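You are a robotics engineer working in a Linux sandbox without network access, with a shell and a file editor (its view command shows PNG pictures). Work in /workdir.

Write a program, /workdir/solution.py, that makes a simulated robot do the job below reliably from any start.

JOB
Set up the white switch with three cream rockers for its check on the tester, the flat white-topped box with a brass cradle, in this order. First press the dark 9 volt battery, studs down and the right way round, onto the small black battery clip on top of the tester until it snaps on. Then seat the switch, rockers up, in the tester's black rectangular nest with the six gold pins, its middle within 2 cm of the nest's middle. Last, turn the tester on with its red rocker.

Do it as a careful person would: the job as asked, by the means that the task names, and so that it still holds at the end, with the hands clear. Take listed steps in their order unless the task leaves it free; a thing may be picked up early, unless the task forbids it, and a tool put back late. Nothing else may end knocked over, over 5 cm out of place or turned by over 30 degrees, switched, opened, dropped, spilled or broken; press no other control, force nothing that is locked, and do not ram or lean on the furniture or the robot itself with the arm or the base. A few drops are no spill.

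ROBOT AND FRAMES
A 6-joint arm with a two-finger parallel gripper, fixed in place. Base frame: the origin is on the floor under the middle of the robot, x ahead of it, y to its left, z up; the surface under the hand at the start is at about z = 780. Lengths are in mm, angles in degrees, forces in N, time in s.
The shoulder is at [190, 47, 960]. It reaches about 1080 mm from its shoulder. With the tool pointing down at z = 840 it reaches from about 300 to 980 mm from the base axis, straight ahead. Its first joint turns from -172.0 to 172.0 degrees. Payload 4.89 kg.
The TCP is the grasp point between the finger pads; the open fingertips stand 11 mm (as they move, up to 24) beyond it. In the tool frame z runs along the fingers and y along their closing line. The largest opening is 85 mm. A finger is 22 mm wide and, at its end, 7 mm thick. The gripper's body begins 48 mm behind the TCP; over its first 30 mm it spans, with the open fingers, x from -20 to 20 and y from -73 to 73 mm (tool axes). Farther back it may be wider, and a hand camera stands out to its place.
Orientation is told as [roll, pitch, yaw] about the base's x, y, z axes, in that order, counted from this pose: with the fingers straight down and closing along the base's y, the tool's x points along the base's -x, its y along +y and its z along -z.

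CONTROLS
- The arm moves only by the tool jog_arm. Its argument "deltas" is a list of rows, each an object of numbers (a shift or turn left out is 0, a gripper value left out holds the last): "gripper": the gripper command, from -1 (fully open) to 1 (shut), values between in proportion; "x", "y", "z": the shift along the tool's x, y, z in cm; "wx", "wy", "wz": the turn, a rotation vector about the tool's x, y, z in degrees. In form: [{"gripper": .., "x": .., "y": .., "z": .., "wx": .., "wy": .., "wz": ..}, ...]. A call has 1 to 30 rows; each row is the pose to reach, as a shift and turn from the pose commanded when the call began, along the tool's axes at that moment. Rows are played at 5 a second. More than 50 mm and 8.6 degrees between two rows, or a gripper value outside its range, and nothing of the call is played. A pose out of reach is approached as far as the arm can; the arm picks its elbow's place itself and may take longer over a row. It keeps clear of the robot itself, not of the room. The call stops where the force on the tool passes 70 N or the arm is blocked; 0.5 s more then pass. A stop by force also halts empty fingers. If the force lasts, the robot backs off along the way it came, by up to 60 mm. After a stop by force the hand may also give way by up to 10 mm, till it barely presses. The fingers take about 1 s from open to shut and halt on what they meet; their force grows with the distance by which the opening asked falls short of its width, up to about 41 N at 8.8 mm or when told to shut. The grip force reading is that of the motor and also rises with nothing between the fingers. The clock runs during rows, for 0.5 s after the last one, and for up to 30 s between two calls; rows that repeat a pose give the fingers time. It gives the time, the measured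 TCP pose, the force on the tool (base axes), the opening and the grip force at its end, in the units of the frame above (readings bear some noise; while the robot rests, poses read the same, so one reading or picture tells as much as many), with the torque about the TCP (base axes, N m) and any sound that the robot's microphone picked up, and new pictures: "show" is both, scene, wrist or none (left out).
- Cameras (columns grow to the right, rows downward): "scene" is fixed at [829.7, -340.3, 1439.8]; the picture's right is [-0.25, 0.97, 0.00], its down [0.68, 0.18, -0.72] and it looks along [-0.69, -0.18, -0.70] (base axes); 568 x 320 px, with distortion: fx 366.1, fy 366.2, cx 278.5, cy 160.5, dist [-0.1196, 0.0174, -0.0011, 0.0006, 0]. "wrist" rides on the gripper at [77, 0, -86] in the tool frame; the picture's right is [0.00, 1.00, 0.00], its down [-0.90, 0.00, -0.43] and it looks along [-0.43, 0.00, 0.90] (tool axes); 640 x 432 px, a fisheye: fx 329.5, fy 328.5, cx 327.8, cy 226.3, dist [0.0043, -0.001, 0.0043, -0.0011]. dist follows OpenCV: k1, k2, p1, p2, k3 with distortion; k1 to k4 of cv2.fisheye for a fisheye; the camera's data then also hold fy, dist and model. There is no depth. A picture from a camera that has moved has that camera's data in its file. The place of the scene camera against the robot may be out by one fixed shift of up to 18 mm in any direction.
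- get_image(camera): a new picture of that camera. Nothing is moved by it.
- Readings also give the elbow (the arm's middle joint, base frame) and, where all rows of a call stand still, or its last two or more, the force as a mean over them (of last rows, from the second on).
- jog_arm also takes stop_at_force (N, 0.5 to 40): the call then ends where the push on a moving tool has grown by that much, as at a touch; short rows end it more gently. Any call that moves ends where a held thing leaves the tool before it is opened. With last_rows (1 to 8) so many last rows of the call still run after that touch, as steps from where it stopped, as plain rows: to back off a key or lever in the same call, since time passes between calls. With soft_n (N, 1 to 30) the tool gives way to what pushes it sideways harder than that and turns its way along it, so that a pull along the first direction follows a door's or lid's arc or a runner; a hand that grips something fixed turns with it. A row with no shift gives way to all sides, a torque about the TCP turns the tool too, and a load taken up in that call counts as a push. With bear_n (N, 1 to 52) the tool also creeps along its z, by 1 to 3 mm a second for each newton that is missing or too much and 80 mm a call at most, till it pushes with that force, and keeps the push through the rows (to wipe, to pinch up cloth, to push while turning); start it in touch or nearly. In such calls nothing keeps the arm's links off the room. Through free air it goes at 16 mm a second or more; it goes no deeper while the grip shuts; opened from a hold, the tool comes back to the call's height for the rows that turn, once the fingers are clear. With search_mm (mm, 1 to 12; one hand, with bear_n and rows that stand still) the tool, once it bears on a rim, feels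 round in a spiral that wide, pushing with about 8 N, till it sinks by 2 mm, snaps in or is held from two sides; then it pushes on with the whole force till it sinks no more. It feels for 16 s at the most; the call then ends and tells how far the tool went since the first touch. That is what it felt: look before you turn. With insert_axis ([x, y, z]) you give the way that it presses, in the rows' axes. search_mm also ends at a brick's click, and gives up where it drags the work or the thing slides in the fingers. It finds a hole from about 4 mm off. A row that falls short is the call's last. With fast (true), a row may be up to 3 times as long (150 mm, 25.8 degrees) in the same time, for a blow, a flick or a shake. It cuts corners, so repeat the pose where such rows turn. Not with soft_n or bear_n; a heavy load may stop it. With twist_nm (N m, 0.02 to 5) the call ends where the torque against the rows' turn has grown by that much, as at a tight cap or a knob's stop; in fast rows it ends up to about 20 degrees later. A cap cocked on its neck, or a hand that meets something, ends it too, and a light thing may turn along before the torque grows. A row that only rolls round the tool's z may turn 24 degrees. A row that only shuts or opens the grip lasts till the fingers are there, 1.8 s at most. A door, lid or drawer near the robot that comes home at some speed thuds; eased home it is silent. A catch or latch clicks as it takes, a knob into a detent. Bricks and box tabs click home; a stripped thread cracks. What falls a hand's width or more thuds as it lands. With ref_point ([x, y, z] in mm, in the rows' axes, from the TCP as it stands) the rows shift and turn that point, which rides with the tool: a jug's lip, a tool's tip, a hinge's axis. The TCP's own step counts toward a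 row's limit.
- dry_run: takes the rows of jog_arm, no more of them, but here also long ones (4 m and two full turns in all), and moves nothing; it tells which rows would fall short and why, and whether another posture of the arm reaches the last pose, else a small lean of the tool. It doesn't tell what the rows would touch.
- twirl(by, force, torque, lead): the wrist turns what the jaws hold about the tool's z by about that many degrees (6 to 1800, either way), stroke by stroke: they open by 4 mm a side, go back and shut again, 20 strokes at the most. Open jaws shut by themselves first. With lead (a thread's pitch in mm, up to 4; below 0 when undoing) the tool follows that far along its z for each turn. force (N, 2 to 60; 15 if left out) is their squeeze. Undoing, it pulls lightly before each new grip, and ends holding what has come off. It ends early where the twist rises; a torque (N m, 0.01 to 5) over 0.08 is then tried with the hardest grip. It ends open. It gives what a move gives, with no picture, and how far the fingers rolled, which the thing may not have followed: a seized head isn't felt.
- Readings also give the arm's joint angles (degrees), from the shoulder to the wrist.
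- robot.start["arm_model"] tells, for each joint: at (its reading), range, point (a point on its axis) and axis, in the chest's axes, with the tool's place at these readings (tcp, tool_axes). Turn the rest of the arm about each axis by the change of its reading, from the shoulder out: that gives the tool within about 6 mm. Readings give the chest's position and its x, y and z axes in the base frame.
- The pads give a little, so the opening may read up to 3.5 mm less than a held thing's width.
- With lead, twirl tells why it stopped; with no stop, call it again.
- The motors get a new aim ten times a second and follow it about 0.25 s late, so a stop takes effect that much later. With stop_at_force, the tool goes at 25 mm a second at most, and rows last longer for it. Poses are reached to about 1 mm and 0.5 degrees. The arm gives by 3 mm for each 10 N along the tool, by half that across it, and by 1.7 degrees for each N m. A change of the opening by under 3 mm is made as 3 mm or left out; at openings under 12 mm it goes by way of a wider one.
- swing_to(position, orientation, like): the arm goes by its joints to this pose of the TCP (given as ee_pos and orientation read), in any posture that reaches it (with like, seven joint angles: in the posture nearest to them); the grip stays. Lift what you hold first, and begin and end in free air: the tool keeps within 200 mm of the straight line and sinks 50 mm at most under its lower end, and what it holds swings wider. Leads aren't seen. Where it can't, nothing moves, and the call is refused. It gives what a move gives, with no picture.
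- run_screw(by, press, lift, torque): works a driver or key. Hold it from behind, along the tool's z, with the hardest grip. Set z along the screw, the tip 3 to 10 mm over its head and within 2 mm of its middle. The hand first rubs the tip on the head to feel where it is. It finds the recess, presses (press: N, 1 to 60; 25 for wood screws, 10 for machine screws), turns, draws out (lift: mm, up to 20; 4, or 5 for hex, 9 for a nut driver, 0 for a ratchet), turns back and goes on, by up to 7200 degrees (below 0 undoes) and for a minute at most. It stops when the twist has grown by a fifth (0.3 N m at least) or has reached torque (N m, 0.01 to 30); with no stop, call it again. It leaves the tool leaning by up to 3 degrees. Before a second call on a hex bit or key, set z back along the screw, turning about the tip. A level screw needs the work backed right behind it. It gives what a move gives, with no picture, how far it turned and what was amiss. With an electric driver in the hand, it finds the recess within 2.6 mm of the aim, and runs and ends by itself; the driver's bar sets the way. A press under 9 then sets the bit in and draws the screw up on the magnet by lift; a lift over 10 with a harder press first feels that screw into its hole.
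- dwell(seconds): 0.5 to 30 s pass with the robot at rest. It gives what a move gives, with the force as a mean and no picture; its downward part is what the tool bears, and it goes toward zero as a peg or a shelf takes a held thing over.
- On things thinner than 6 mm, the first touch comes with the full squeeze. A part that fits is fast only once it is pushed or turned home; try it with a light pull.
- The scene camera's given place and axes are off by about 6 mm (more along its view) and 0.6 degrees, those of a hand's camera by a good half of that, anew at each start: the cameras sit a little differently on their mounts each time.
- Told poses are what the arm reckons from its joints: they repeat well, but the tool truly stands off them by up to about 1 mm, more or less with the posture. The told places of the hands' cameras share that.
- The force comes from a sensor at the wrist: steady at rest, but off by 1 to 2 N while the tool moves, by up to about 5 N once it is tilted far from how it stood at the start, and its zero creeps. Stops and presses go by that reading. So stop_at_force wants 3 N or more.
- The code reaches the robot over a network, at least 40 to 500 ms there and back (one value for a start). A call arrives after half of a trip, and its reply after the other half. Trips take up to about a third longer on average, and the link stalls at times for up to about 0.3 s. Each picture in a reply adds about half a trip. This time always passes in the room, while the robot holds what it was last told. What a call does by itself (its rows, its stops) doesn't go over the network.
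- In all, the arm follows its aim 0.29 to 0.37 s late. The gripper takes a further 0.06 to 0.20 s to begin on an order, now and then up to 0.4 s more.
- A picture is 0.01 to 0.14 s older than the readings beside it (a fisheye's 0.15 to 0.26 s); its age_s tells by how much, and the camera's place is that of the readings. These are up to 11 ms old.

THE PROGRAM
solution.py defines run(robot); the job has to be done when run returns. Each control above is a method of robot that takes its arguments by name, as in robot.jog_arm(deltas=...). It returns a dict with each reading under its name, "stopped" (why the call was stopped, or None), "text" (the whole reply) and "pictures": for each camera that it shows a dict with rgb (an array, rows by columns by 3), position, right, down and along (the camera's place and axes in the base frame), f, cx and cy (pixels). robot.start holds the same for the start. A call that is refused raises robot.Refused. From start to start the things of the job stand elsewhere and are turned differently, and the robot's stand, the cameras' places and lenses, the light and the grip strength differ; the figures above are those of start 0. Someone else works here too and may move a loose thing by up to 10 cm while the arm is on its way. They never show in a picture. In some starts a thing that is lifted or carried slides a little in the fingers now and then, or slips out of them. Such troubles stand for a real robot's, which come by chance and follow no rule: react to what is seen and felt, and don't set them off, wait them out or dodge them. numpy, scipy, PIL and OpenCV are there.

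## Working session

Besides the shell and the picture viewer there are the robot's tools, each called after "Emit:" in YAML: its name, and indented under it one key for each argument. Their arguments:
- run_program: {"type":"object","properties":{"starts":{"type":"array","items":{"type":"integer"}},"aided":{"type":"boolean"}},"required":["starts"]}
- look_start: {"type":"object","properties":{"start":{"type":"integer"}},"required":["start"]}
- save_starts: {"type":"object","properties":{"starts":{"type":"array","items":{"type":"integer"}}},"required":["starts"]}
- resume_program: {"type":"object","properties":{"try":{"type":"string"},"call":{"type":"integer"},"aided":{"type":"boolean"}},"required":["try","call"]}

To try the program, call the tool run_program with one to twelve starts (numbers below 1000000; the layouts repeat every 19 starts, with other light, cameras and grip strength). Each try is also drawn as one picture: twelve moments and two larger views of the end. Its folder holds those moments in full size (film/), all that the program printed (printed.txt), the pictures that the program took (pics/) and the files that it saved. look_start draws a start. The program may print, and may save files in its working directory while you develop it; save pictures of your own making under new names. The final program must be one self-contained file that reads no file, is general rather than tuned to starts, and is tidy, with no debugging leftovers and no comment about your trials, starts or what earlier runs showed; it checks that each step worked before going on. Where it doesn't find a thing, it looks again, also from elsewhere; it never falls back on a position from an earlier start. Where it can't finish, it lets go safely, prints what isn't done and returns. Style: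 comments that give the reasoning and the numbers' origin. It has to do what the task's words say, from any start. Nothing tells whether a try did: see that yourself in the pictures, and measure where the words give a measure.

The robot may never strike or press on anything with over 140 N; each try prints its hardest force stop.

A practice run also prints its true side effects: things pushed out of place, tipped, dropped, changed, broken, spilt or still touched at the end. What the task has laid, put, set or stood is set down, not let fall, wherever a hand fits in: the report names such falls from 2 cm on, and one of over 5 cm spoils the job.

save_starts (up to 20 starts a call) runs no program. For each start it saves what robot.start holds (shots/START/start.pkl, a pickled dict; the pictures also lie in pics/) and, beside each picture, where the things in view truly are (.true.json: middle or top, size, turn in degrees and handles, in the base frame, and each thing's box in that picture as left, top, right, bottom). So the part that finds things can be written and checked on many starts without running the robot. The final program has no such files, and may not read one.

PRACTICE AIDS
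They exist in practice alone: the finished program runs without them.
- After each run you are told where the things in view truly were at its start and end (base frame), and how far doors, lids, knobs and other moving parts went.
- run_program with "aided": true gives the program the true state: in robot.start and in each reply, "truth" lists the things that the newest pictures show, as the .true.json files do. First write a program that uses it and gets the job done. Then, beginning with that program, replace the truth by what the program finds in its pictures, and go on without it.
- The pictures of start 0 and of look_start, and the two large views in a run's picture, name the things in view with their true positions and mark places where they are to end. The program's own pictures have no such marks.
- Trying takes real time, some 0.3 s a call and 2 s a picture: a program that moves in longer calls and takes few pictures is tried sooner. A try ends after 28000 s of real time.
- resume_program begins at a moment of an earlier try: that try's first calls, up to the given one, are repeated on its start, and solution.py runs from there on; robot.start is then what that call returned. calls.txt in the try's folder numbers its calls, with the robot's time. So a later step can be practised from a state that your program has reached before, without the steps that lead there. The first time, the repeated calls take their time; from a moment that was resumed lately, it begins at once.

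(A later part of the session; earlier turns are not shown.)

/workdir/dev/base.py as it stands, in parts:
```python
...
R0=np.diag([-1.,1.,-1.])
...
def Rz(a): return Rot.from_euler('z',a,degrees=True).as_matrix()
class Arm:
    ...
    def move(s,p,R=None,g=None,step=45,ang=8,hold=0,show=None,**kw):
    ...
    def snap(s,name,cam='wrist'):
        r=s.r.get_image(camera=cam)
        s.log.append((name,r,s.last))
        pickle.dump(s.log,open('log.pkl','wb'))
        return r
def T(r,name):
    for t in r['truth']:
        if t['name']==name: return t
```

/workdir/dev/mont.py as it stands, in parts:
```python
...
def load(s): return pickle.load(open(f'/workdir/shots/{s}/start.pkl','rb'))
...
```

View /workdir/dev/a.png

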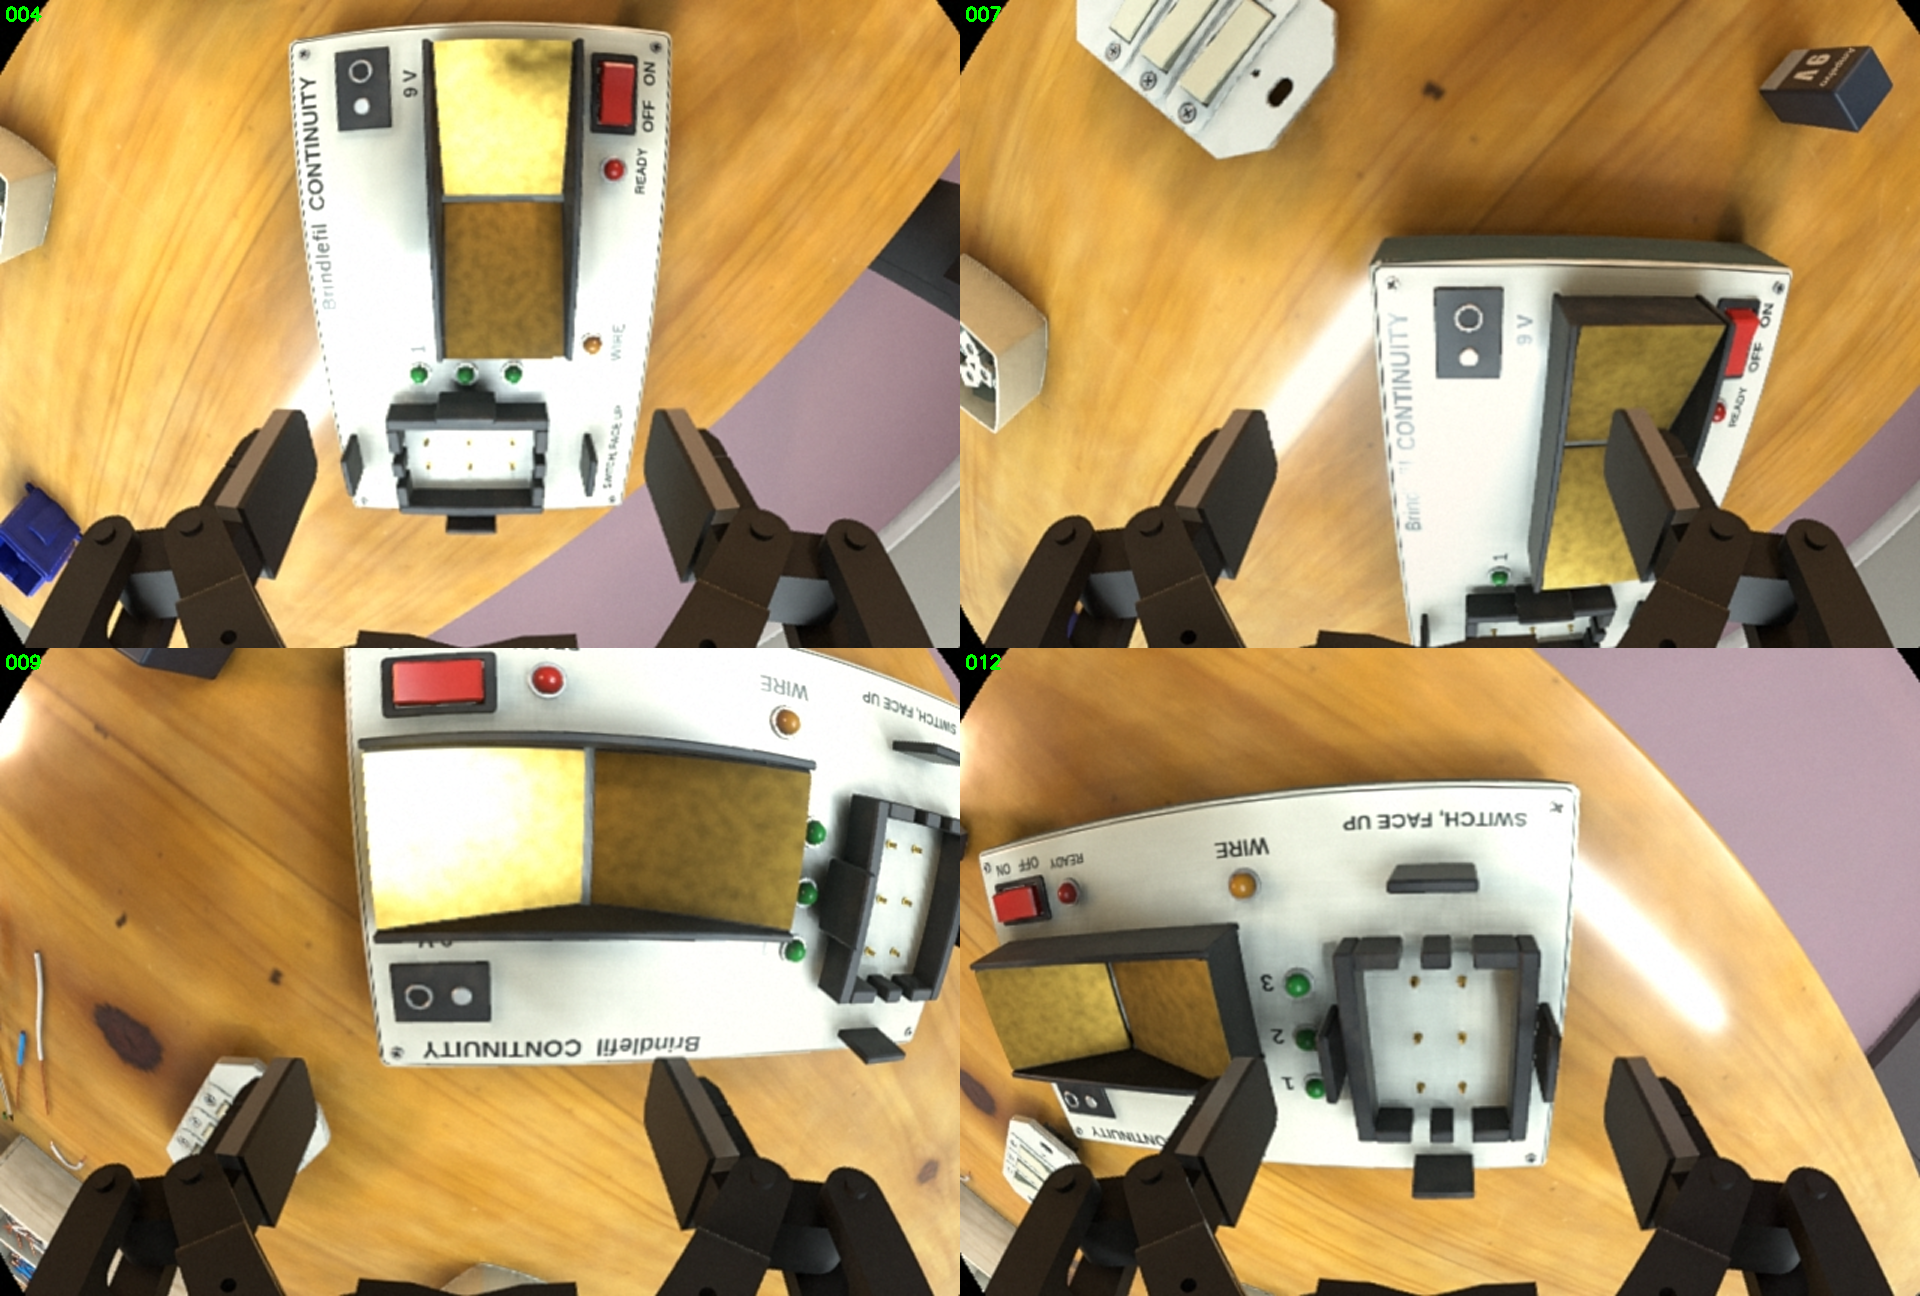

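View /workdir/dev/b.png

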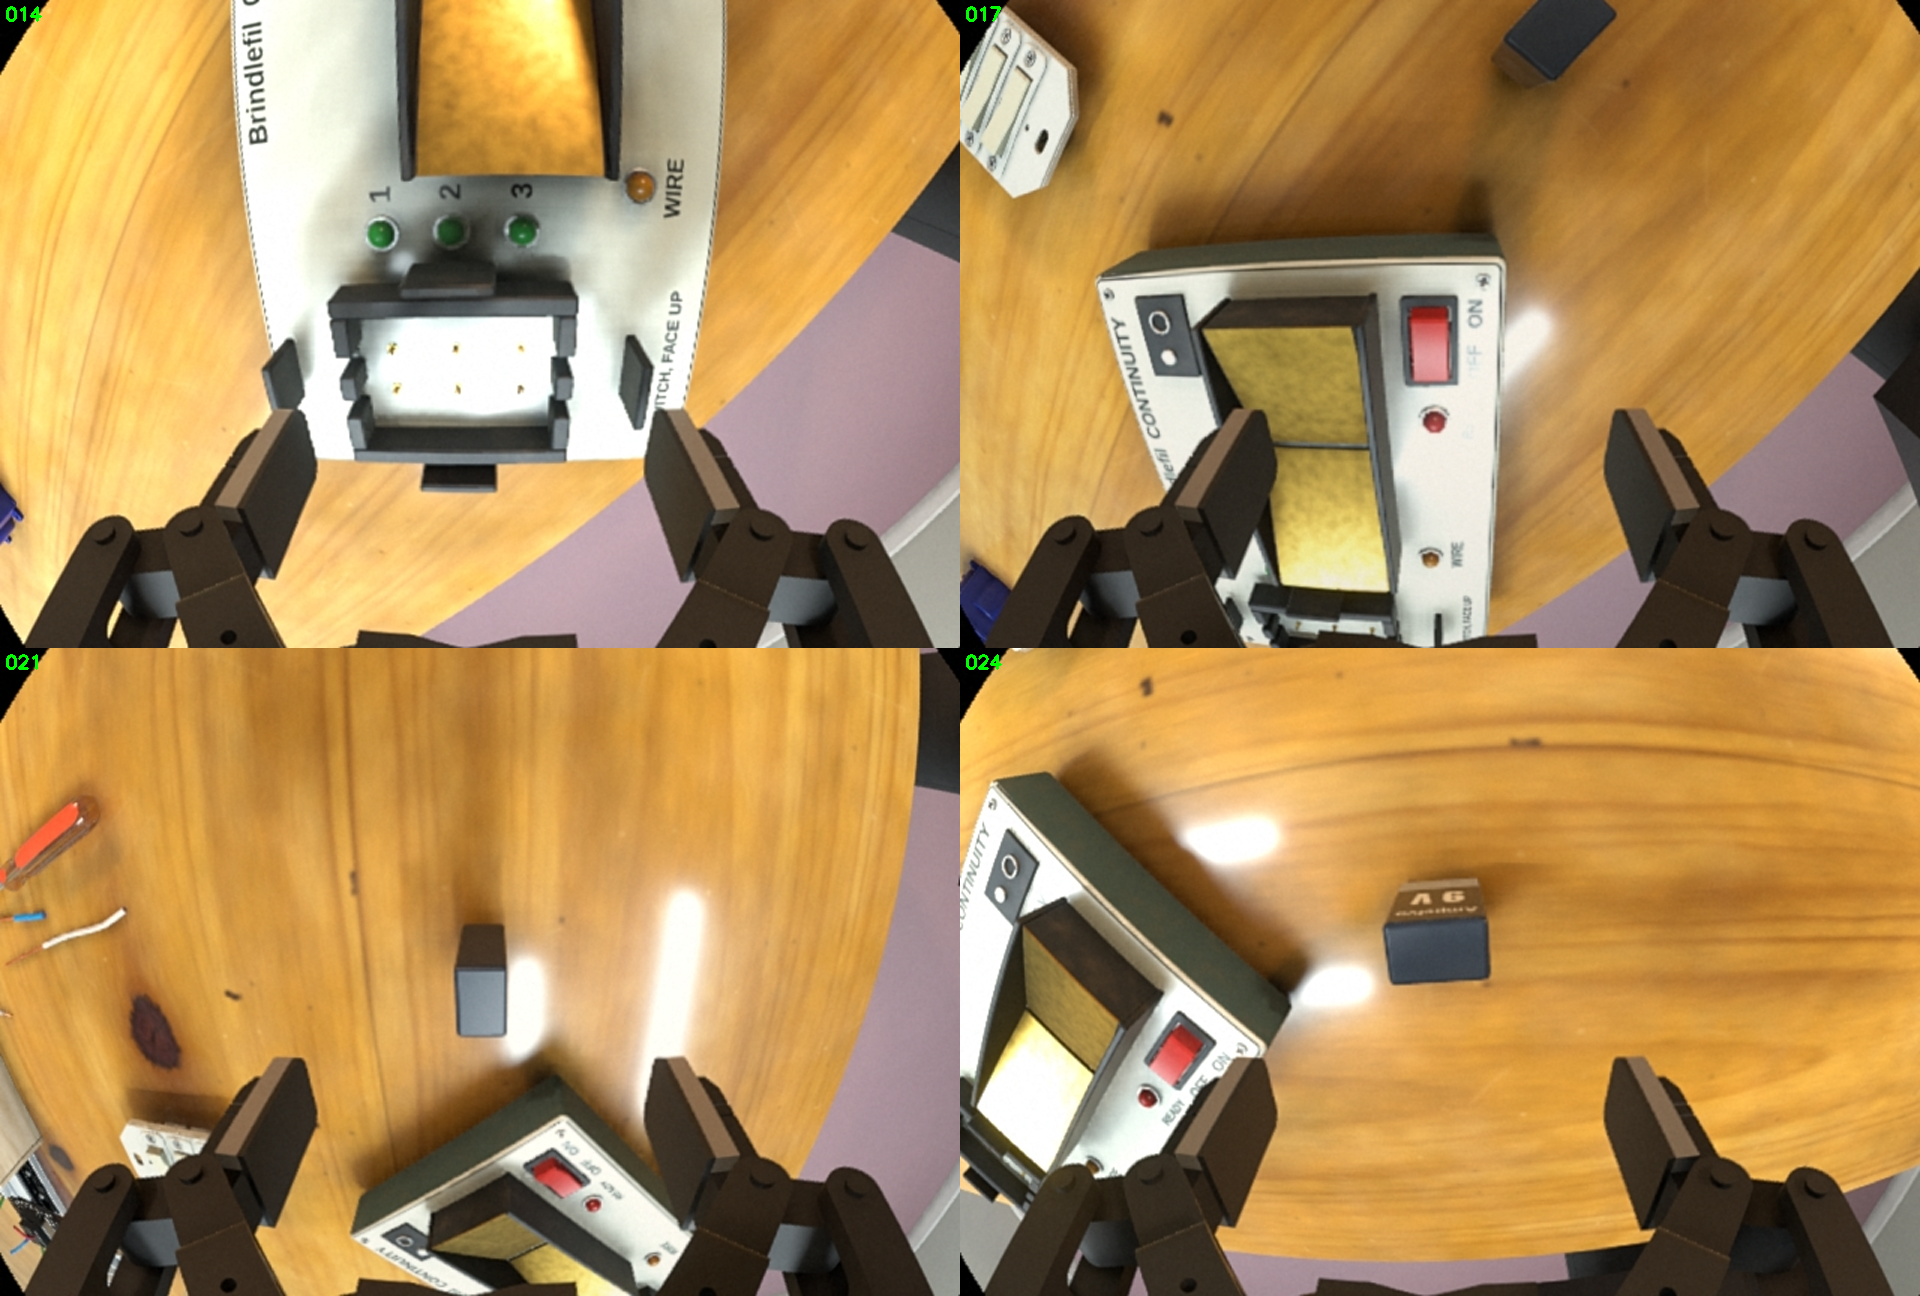

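View /workdir/dev/c.png

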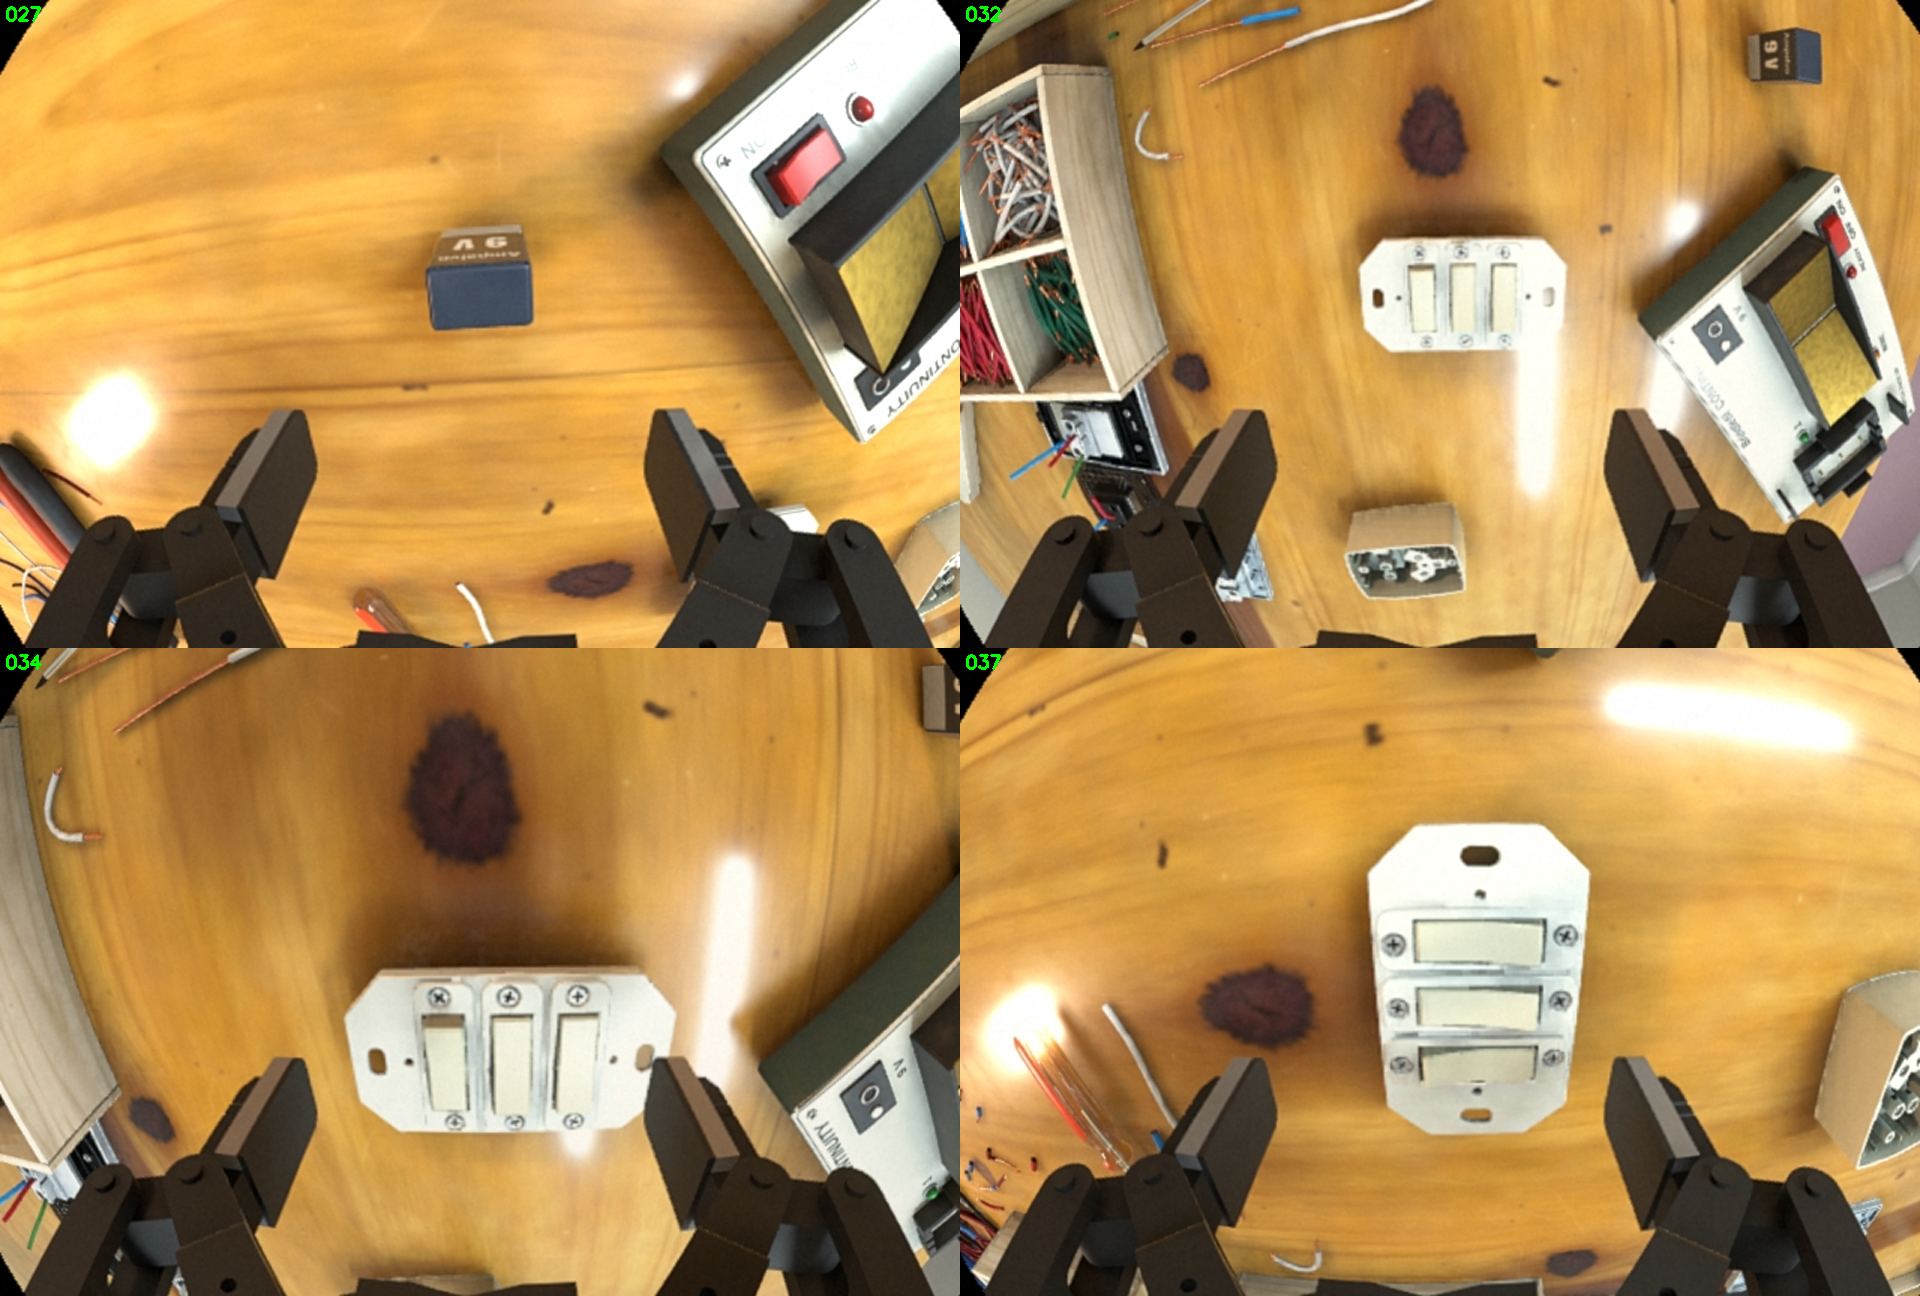

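```bash
cd /workdir; cat dev/base.py > solution.py; cat >> solution.py <<'E'
def run(robot):
    a=Arm(robot)
    te=T(robot.start,'continuity tester'); ba=T(robot.start,'9 volt battery'); sw=T(robot.start,'white triple switch')
    b=np.array(ba['centre']); s=np.array(sw['centre']); c=np.array(te['centre'])
    CAM=np.array([77,0,-86.])
    def low(name,pt,yaw,tilt,dist,h):
        # camera at dist behind pt (horizontal), at height h
        R=Rz(yaw)@Rot.from_euler('y',-tilt,degrees=True).as_matrix()@R0
        cam=np.array([pt[0],pt[1],h])-Rz(yaw)@[dist,0,0]
        p=cam-R@CAM
        a.move([a.p[0],a.p[1],980]); a.move([p[0],p[1],980],R)
        r=a.move(p,R,hold=2); print(name,p,r['text']); a.snap(name)
    a.move([b[0],b[1],980])
    low('b',b,-90,45,150,860)
    low('b',b,-90,50,150,835)
    low('b',b,-90,55,170,825)
    low('b',b,0,50,150,835)
    low('b',b,-45,50,150,835)
    low('s',s,0,50,200,840)
    low('s',s,-90,45,190,870)
    Rt=Rz(te['yaw'])
    low('n',c+Rt@[-70,0,0],te['yaw'],45,170,870)
    low('n',c+Rt@[-70,0,0],te['yaw']+90,45,170,880)
    low('c',c+Rt@[85,50,0],te['yaw']+180,45,150,870)
E
```

```text
(no output)
```

Emit:
run_program:
  starts: [0]
  aided: true

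```text
start 0: the program ran to its end; ended at 56 s after 41 calls; force stops 0; side effects: none; picture: runs/003_start0/film.png
truly, at the start (base frame, mm): continuity tester middle [385.0, -480.0, 810.0], turned -140.0 degrees; white triple switch middle [322.0, -699.0, 792.0], turned 177.0 degrees; tester nest top [443.0, -440.0, 816.0], turned -140.0 degrees; tester power switch middle [290.0, -498.0, 819.0], turned to -7.0 degrees (shut -7.0, open 7.0); 9 volt battery middle [200.0, -530.0, 803.0], turned 180.0 degrees; white switch third rocker middle [323.0, -680.0, 804.0], turned to 7.0 degrees (shut -7.0, open 7.0); white switch second rocker middle [322.0, -699.0, 804.0], turned to 7.0 degrees (shut -7.0, open 7.0); white switch first rocker middle [321.0, -718.0, 804.0], turned to -7.0 degrees (shut -7.0, open 7.0)
truly, at the end (base frame, mm): continuity tester middle [385.0, -480.0, 810.0], turned -140.0 degrees; white triple switch middle [322.0, -699.0, 792.0], turned 177.0 degrees; tester nest top [443.0, -440.0, 816.0], turned -140.0 degrees; tester power switch middle [290.0, -498.0, 819.0], turned to -7.0 degrees (shut -7.0, open 7.0); clear-handled screwdriver middle [145.0, -784.0, 788.0], turned -73.0 degrees; single-stripped white lead middle [187.0, -765.0, 782.0], turned 102.0 degrees; 9 volt battery middle [200.0, -530.0, 803.0], turned 180.0 degrees; single-stripped blue lead middle [170.0, -812.0, 782.0], turned 89.0 degrees; blue insulation offcut middle [2.0, -751.0, 782.0], turned 46.0 degrees; copper snippet middle [14.0, -772.0, 781.0], turned 41.0 degrees; copper snippet middle [2.0, -758.0, 781.0], turned -146.0 degrees; red insulation offcut middle [51.0, -806.0, 782.0], turned 52.0 degrees; half-stripped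 blue wire middle [139.0, -846.0, 782.0], turned 94.0 degrees; copper snippet middle [10.0, -813.0, 781.0], turned 163.0 degrees; red insulation offcut middle [-3.0, -805.0, 782.0], turned 46.0 degrees; white switch second rocker middle [322.0, -699.0, 804.0], turned to 7.0 degrees (shut -7.0, open 7.0)
truly, parts that move: tester power switch turns from -7 (shut) to 7 (open) degrees: -7 at the start, -7 to -7 on the way, -7 at the end; white switch third rocker turns from -7 (shut) to 7 (open) degrees: 7 at the start, 7 to 7 on the way, 7 at the end; white switch second rocker turns from -7 (shut) to 7 (open) degrees: 7 at the start, 7 to 7 on the way, 7 at the end; white switch first rocker turns from -7 (shut) to 7 (open) degrees: -7 at the start, -7 to -7 on the way, -7 at the end; pliers handle turns from 0 (shut) to 30 (open) degrees: 0 at the start, 0 to 0 on the way, 0 at the end
2, -53.8, -79.1]
wrist_force: [-1.4, -0.9, 1.0]
mean force: [-1.36, -0.67, 0.88]
torque: [0.17, -0.14, 0.22]
gripper_width: 85.2
finger_force: 0.0
joint angles: [-107.1, 12.6, 0.0, 134.8, 197.7, 67.5, -17.5]
elbow: [39.1, -90.9, 1374.9]
joints allow a turn about the tool's z of: [190.0, -150.0]
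chest position: [-0.0, -0.1, 960.0]
chest axes: [[1.0, 0.0, 0.0], [0.0, 1.0, 0.0], [0.0, 0.0, 1.0]]
s [ 322.         -624.25840533  863.63603897] clock: 38.5
ee_pos: [206.9, -650.4, 1003.7]
orientation: [5.3, -44.6, -172.7]
wrist_force: [-0.6, -0.5, -0.2]
mean force: [-0.53, -0.62, -0.54]
torque: [0.06, -0.07, 0.0]
gripper_width: 85.2
finger_force: 0.0
joint angles: [-74.1, 29.3, 0.0, 83.7, 112.1, 134.8, 96.8]
elbow: [124.0, -198.0, 1331.0]
joints allow a turn about the tool's z of: [70.0, -270.0]
chest position: [-0.0, -0.1, 960.0]
chest axes: [[1.0, 0.0, 0.0], [0.0, 1.0, 0.0], [0.0, 0.0, 1.0]]
n [ 480.55760542 -399.81764854  863.63603897] clock: 43.9
ee_pos: [315.5, -698.3, 1008.3]
orientation: [4.8, -43.3, 166.1]
wrist_force: [0.2, 0.0, -0.3]
mean force: [0.02, -0.33, -1.24]
torque: [0.03, 0.05, 0.02]
gripper_width: 85.2
finger_force: 0.0
joint angles: [-68.9, 52.8, 0.0, 36.1, 64.9, 127.4, 131.4]
elbow: [188.2, -313.0, 1216.9]
joints allow a turn about the tool's z of: [40.0, -300.0]
chest position: [-0.0, -0.1, 960.0]
chest axes: [[1.0, 0.0, 0.0], [0.0, 1.0, 0.0], [0.0, 0.0, 1.0]]
n [ 403.43589223 -393.07037292  873.63603897] clock: 50.3
ee_pos: [272.0, -633.9, 1013.1]
orientation: [2.1, -48.6, -102.1]
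wrist_force: [-1.2, -0.3, 1.0]
mean force: [-1.15, -0.41, 0.74]
torque: [0.16, -0.17, 0.18]
gripper_width: 85.2
finger_force: 0.0
joint angles: [-77.1, 18.7, 0.0, 113.2, 178.4, 106.5, 16.9]
elbow: [97.1, -131.0, 1361.9]
joints allow a turn about the tool's z of: [150.0, -190.0]
chest position: [-0.0, -0.1, 960.0]
chest axes: [[1.0, 0.0, 0.0], [0.0, 1.0, 0.0], [0.0, 0.0, 1.0]]
c [ 325.41199728 -595.27063557  863.63603897] clock: 55.4
ee_pos: [112.2, -679.8, 1119.2]
orientation: [-3.8, -47.5, -28.9]
wrist_force: [-0.2, 0.2, 0.4]
torque: [-0.01, -0.01, 0.02]
gripper_width: 85.2
finger_force: 0.0
joint angles: [-112.6, 13.4, 0.0, 93.2, 118.9, 43.6, -76.7]
elbow: [29.0, -93.9, 1372.9]
out of reach, approached as far as the arm can: row 1 (row 1: the arm would meet the robot's body; short by 38.0 mm and 0.0 degrees)
joints allow a turn about the tool's z of: [0.0, -90.0]
chest position: [-0.0, -0.1, 960.0]
chest axes: [[1.0, 0.0, 0.0], [0.0, 1.0, 0.0], [0.0, 0.0, 1.0]]
```

```bash
cd /workdir; grep -E "clock|ee_pos|orient|joint a|short|reach" runs/003_start0/printed.txt | cut -c1-200 | head -40
```

```text
b [ 200.         -495.25840533  853.63603897] clock: 7.8
ee_pos: [199.7, -495.3, 853.4]
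orientation: [0.2, -45.1, -90.2]
joint angles: [-89.0, 26.6, 0.0, 143.8, 215.5, 90.7, 0.8]
b [ 200.         -495.37446805  838.70568769] clock: 12.3
ee_pos: [200.2, -495.3, 839.3]
orientation: [0.1, -50.1, -90.1]
joint angles: [-88.8, 34.6, 0.0, 144.4, 229.1, 90.9, 0.8]
b [ 200.         -474.61246141  838.74713388] clock: 16.9
ee_pos: [200.0, -474.1, 838.7]
orientation: [-0.2, -55.1, -89.9]
joint angles: [-88.7, 40.5, 0.0, 147.5, 243.1, 91.2, 0.7]
b [ 165.37446805 -530.          838.70568769] clock: 21.0
ee_pos: [190.4, -491.3, 968.2]
orientation: [-1.6, -53.6, -63.2]
joint angles: [-106.1, 4.0, 0.0, 147.2, 196.9, 58.2, -28.4]
out of reach, approached as far as the arm can: row 1 (row 1: the arm would meet the robot's body; short by 24.0 mm and 0.0 degrees)
b [ 175.51605156 -505.51605156  838.70568769] clock: 26.6
ee_pos: [216.8, -489.5, 968.4]
orientation: [3.3, -53.2, -111.8]
joint angles: [-75.7, 11.5, 0.0, 138.2, 198.3, 115.2, 23.0]
s [ 237.37446805 -699.          843.70568769] clock: 31.9
ee_pos: [117.6, -582.7, 978.2]
orientation: [0.2, -53.8, -79.1]
joint angles: [-107.1, 12.6, 0.0, 134.8, 197.7, 67.5, -17.5]
s [ 322.         -624.25840533  863.63603897] clock: 38.5
ee_pos: [206.9, -650.4, 1003.7]
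orientation: [5.3, -44.6, -172.7]
joint angles: [-74.1, 29.3, 0.0, 83.7, 112.1, 134.8, 96.8]
n [ 480.55760542 -399.81764854  863.63603897] clock: 43.9
ee_pos: [315.5, -698.3, 1008.3]
orientation: [4.8, -43.3, 166.1]
joint angles: [-68.9, 52.8, 0.0, 36.1, 64.9, 127.4, 131.4]
n [ 403.43589223 -393.07037292  873.63603897] clock: 50.3
ee_pos: [272.0, -633.9, 1013.1]
orientation: [2.1, -48.6, -102.1]
joint angles: [-77.1, 18.7, 0.0, 113.2, 178.4, 106.5, 16.9]
c [ 325.41199728 -595.27063557  863.63603897] clock: 55.4
ee_pos: [112.2, -679.8, 1119.2]
orientation: [-3.8, -47.5, -28.9]
```

```bash
cd /workdir; cat > dev/cam.py <<'E'
import numpy as np, cv2, pickle, json
from scipy.spatial.transform import Rotation as Rot
def proj(pic,P):
    P=np.asarray(P,float); M=np.array([pic['right'],pic['down'],pic['along']],float)
    q=(P-np.asarray(pic['position'],float))@M.T
    d=np.asarray(pic['dist'],float)
    if pic['model']=='fisheye':
        r=np.hypot(q[...,0],q[...,1])+1e-9; t=np.arctan2(r,q[...,2]); t2=t*t
        k=t*(1+t2*(d[0]+t2*(d[1]+t2*(d[2]+t2*d[3]))))/r
        x,y=q[...,0]*k,q[...,1]*k
    else:
        a,b=q[...,0]/q[...,2],q[...,1]/q[...,2]; r2=a*a+b*b; k=1+r2*(d[0]+r2*(d[1]+r2*d[4]))
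        x=a*k+2*d[2]*a*b+d[3]*(r2+2*a*a); y=b*k+d[2]*(r2+2*b*b)+2*d[3]*a*b
    return np.stack([pic['f']*x+pic['cx'],pic['fy']*y+pic['cy']],-1)
def Rz(a): return Rot.from_euler('z',a,degrees=True).as_matrix()
def ortho(pic,org,ex,ey,xr,yr,s):
    xs=np.arange(xr[0],xr[1],1/s); ys=np.arange(yr[1],yr[0],-1/s)
    X,Y=np.meshgrid(xs,ys)
    P=np.asarray(org,float)+X[...,None]*np.asarray(ex,float)+Y[...,None]*np.asarray(ey,float)
    uv=proj(pic,P).astype(np.float32)
    return cv2.remap(pic['rgb'],uv[...,0],uv[...,1],cv2.INTER_CUBIC)[...,::-1].copy()
def grid(im,xr,yr,s,st=10):
    for x in range(int(np.ceil(xr[0]/st))*st,int(xr[1])+1,st):
        u=int(round((x-xr[0])*s)); cv2.line(im,(u,0),(u,6),(0,0,255),1); cv2.putText(im,str(x),(u-10,18),0,0.35,(0,0,255),1)
        for y in range(int(np.ceil(yr[0]/st))*st,int(yr[1])+1,st):
            v=int(round((yr[1]-y)*s)); cv2.circle(im,(u,v),1,(255,0,255),-1)
    for y in range(int(np.ceil(yr[0]/st))*st,int(yr[1])+1,st):
        v=int(round((yr[1]-y)*s)); cv2.putText(im,str(y),(2,v+4),0,0.35,(0,0,255),1)
    return im
def logs(run): return pickle.load(open(f'/workdir/runs/{run}/log.pkl','rb'))
E
cat > dev/t1.py <<'E'
from cam import *
L=logs('003_start0')
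ims=[grid(ortho(L[i][1]['pictures']['wrist'],[200,-521.5,780],[-1,0,0],[0,0,1],(-25,25),(-12,58),10),(-25,25),(-12,58),10) for i in range(3)]
cv2.imwrite('a.png',np.hstack(ims))
E
cd dev; python3 t1.py
```

```text
(no output)
```

View /workdir/dev/a.png

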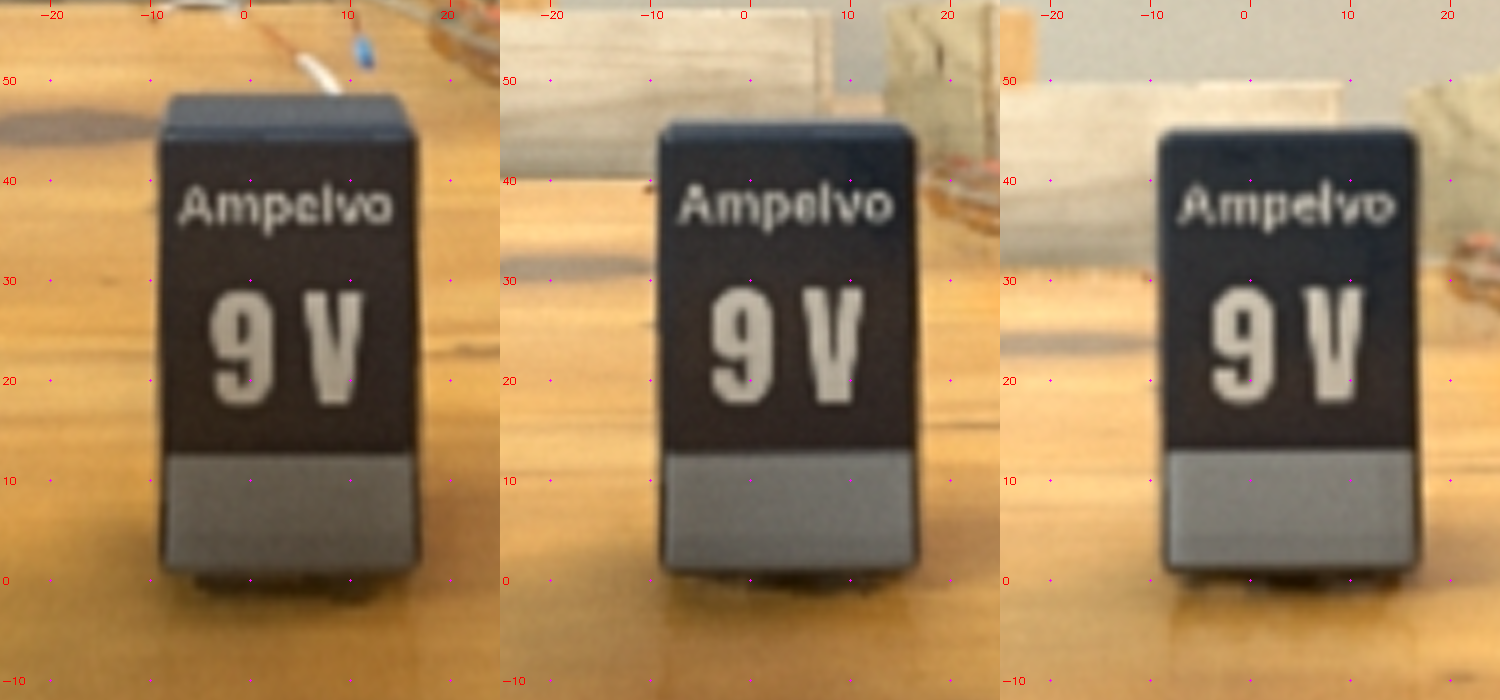

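```bash
cd /workdir/dev; cat >> cam.py <<'E'
R0=np.diag([-1.,1.,-1.])
def rot(o): return Rot.from_euler('xyz',o,degrees=True).as_matrix()@R0
def fix(pic,m):
    M=np.array([pic['right'],pic['down'],pic['along']],float)
    q=dict(pic); q['position']=np.asarray(pic['position'],float)+np.asarray(m[:3])@M
    M2=Rot.from_rotvec(m[3:6],degrees=True).as_matrix()@M
    q['right'],q['down'],q['along']=M2
    return q
def ray(pic,uv):
    uv=np.asarray(uv,float); x=(uv[...,0]-pic['cx'])/pic['f']; y=(uv[...,1]-pic['cy'])/pic['fy']
    r=np.hypot(x,y)+1e-12; t=r.copy(); d=pic['dist']
    for _ in range(6):
        t2=t*t; t=r/(1+t2*(d[0]+t2*(d[1]+t2*(d[2]+t2*d[3]))))
    v=np.stack([x/r*np.sin(t),y/r*np.sin(t),np.cos(t)],-1)
    return v@np.array([pic['right'],pic['down'],pic['along']],float)
def onz(pic,uv,z):
    v=ray(pic,uv); p=np.asarray(pic['position'],float)
    return p+v*((z-p[2])/v[...,2])[...,None]
E
cat > t2.py <<'E'
from cam import *
from scipy.optimize import least_squares
L=logs('002_start0'); pics=[l[1]['pictures']['wrist'] for l in L]
print({k:v for k,v in pics[1].items() if k!='rgb'})
sift=cv2.SIFT_create(contrastThreshold=0.015)
F=[]
for p in pics:
    c=onz(p,[320,150],790); s=2.
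    xr=(c[0]-200,c[0]+200); yr=(c[1]-200,c[1]+200)
    im=ortho(p,[0,0,800],[1,0,0],[0,1,0],xr,yr,s)
    k,d=sift.detectAndCompute(cv2.cvtColor(im,cv2.COLOR_BGR2GRAY),None)
    xy=np.array([q.pt for q in k]); P=np.c_[xr[0]+xy[:,0]/s,yr[1]-xy[:,1]/s,np.full(len(xy),800)]
    uv=proj(p,P); ok=(uv[:,1]<270)&(uv[:,1]>8)&(uv[:,0]>20)&(uv[:,0]<620)
    F.append((uv[ok],d[ok],P[ok]))
pairs=[]
for i in range(len(F)):
    for j in range(i):
        m=cv2.BFMatcher().knnMatch(F[i][1],F[j][1],k=2)
        g=[(a.queryIdx,a.trainIdx) for a,b in m if a.distance<0.65*b.distance and np.linalg.norm(F[i][2][a.queryIdx]-F[j][2][a.trainIdx])<35]
        if len(g)>=3 and np.linalg.norm(np.array(pics[i]['position'])-pics[j]['position'])>20:
            g=np.array(g); pairs.append((i,j,F[i][0][g[:,0]],F[j][0][g[:,1]]))
print(len(pairs),sum(len(p[2]) for p in pairs))
def res(m):
    Q=[fix(p,m) for p in pics]; out=[]
    for i,j,a,b in pairs:
        u,v=ray(Q[i],a),ray(Q[j],b); n=np.cross(u,v); n/=np.linalg.norm(n,axis=1,keepdims=True)
        out.append(n@(Q[i]['position']-Q[j]['position']))
    return np.concatenate(out+[m[:3]/4*.5,m[3:]/.4*.5])
r=least_squares(res,np.zeros(6),loss='soft_l1',f_scale=1); r=least_squares(res,r.x,loss='cauchy',f_scale=.4)
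print(r.x,np.median(abs(res(np.zeros(6)))),np.median(abs(r.fun)))
np.save('m0.npy',r.x)
# triangulated heights
Q=[fix(p,r.x) for p in pics]; pts=[]
for i,j,a,b in pairs:
    u,v=ray(Q[i],a),ray(Q[j],b)
    for uu,vv in zip(u,v):
        if np.linalg.norm(np.cross(uu,vv))<.3: continue
        t=np.linalg.lstsq(np.c_[uu,-vv],Q[j]['position']-Q[i]['position'],rcond=None)[0]
        pts.append(Q[i]['position']+t[0]*uu)
pts=np.array(pts); h,e=np.histogram(pts[:,2],np.arange(770,845,1.)); print([(int(a),int(b)) for a,b in zip(e,h) if b>3])
E
python3 t2.py
```

```text
{'position': array([ 326.3, -529.5,  997.1]), 'right': array([-0.6423,  0.7665,  0.0034]), 'down': array([0.6934, 0.5791, 0.4287]), 'along': array([ 0.3266,  0.2777, -0.9035]), 'f': 329.5, 'cx': 327.8, 'cy': 226.3, 'fy': 328.5, 'dist': array([ 0.0043, -0.001 ,  0.0043, -0.0011]), 'model': 'fisheye', 'age_s': 0.212}
74 1275
[  4.21531888  23.5714976  -42.09117319   0.09368267   0.25081792
  -0.31044239] 2.3017952922761435 0.2501730180504804
[(827, 7), (828, 24), (829, 178), (830, 130), (831, 17), (832, 9), (833, 4), (834, 4)]
```

```bash
cd /workdir/dev; python3 - <<'E'
s=open('t2.py').read()
s=s.replace("""        u,v=ray(Q[i],a),ray(Q[j],b); n=np.cross(u,v); n/=np.linalg.norm(n,axis=1,keepdims=True)
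        out.append(n@(Q[i]['position']-Q[j]['position']))
    return np.concatenate(out+[m[:3]/4*.5,m[3:]/.4*.5])""","""        out.append((proj(Q[j],onz(Q[i],a,780))-b).ravel())
    return np.concatenate(out+[m[:3]/4*.5,m[3:]/.4*.5])""").replace("f_scale=.4","f_scale=.7")
open('t2.py','w').write(s)
E
python3 t2.py | tail -4
cat > t3.py <<'E'
from cam import *
L=logs('002_start0'); m=np.load('m0.npy'); pics=[fix(l[1]['pictures']['wrist'],m) for l in L]
R=Rz(-140); o=np.array([385,-480,816.])
xr=(-115,115); yr=(-75,75); s=4
ims=[grid(ortho(pics[i],o,R[:,0],R[:,1],xr,yr,s),xr,yr,s) for i in (1,3,4,5)]
cv2.imwrite('a.png',np.vstack([np.hstack(ims[:2]),np.hstack(ims[2:])]))
E
python3 t3.py
```

```text
{'position': array([ 326.3, -529.5,  997.1]), 'right': array([-0.6423,  0.7665,  0.0034]), 'down': array([0.6934, 0.5791, 0.4287]), 'along': array([ 0.3266,  0.2777, -0.9035]), 'f': 329.5, 'cx': 327.8, 'cy': 226.3, 'fy': 328.5, 'dist': array([ 0.0043, -0.001 ,  0.0043, -0.0011]), 'model': 'fisheye', 'age_s': 0.212}
74 1275
[ 4.30083015  1.57241407  2.96865593  0.22075054  0.25647692 -0.28775517] 5.39981262096336 3.6565582948420285
[(777, 8), (778, 23), (779, 175), (780, 133), (781, 16), (782, 9), (783, 4), (784, 4), (798, 6), (802, 9), (803, 5), (813, 5), (814, 11), (815, 92), (816, 195), (817, 29), (818, 5), (819, 16), (820, 10), (821, 5), (823, 4), (826, 4)]
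```

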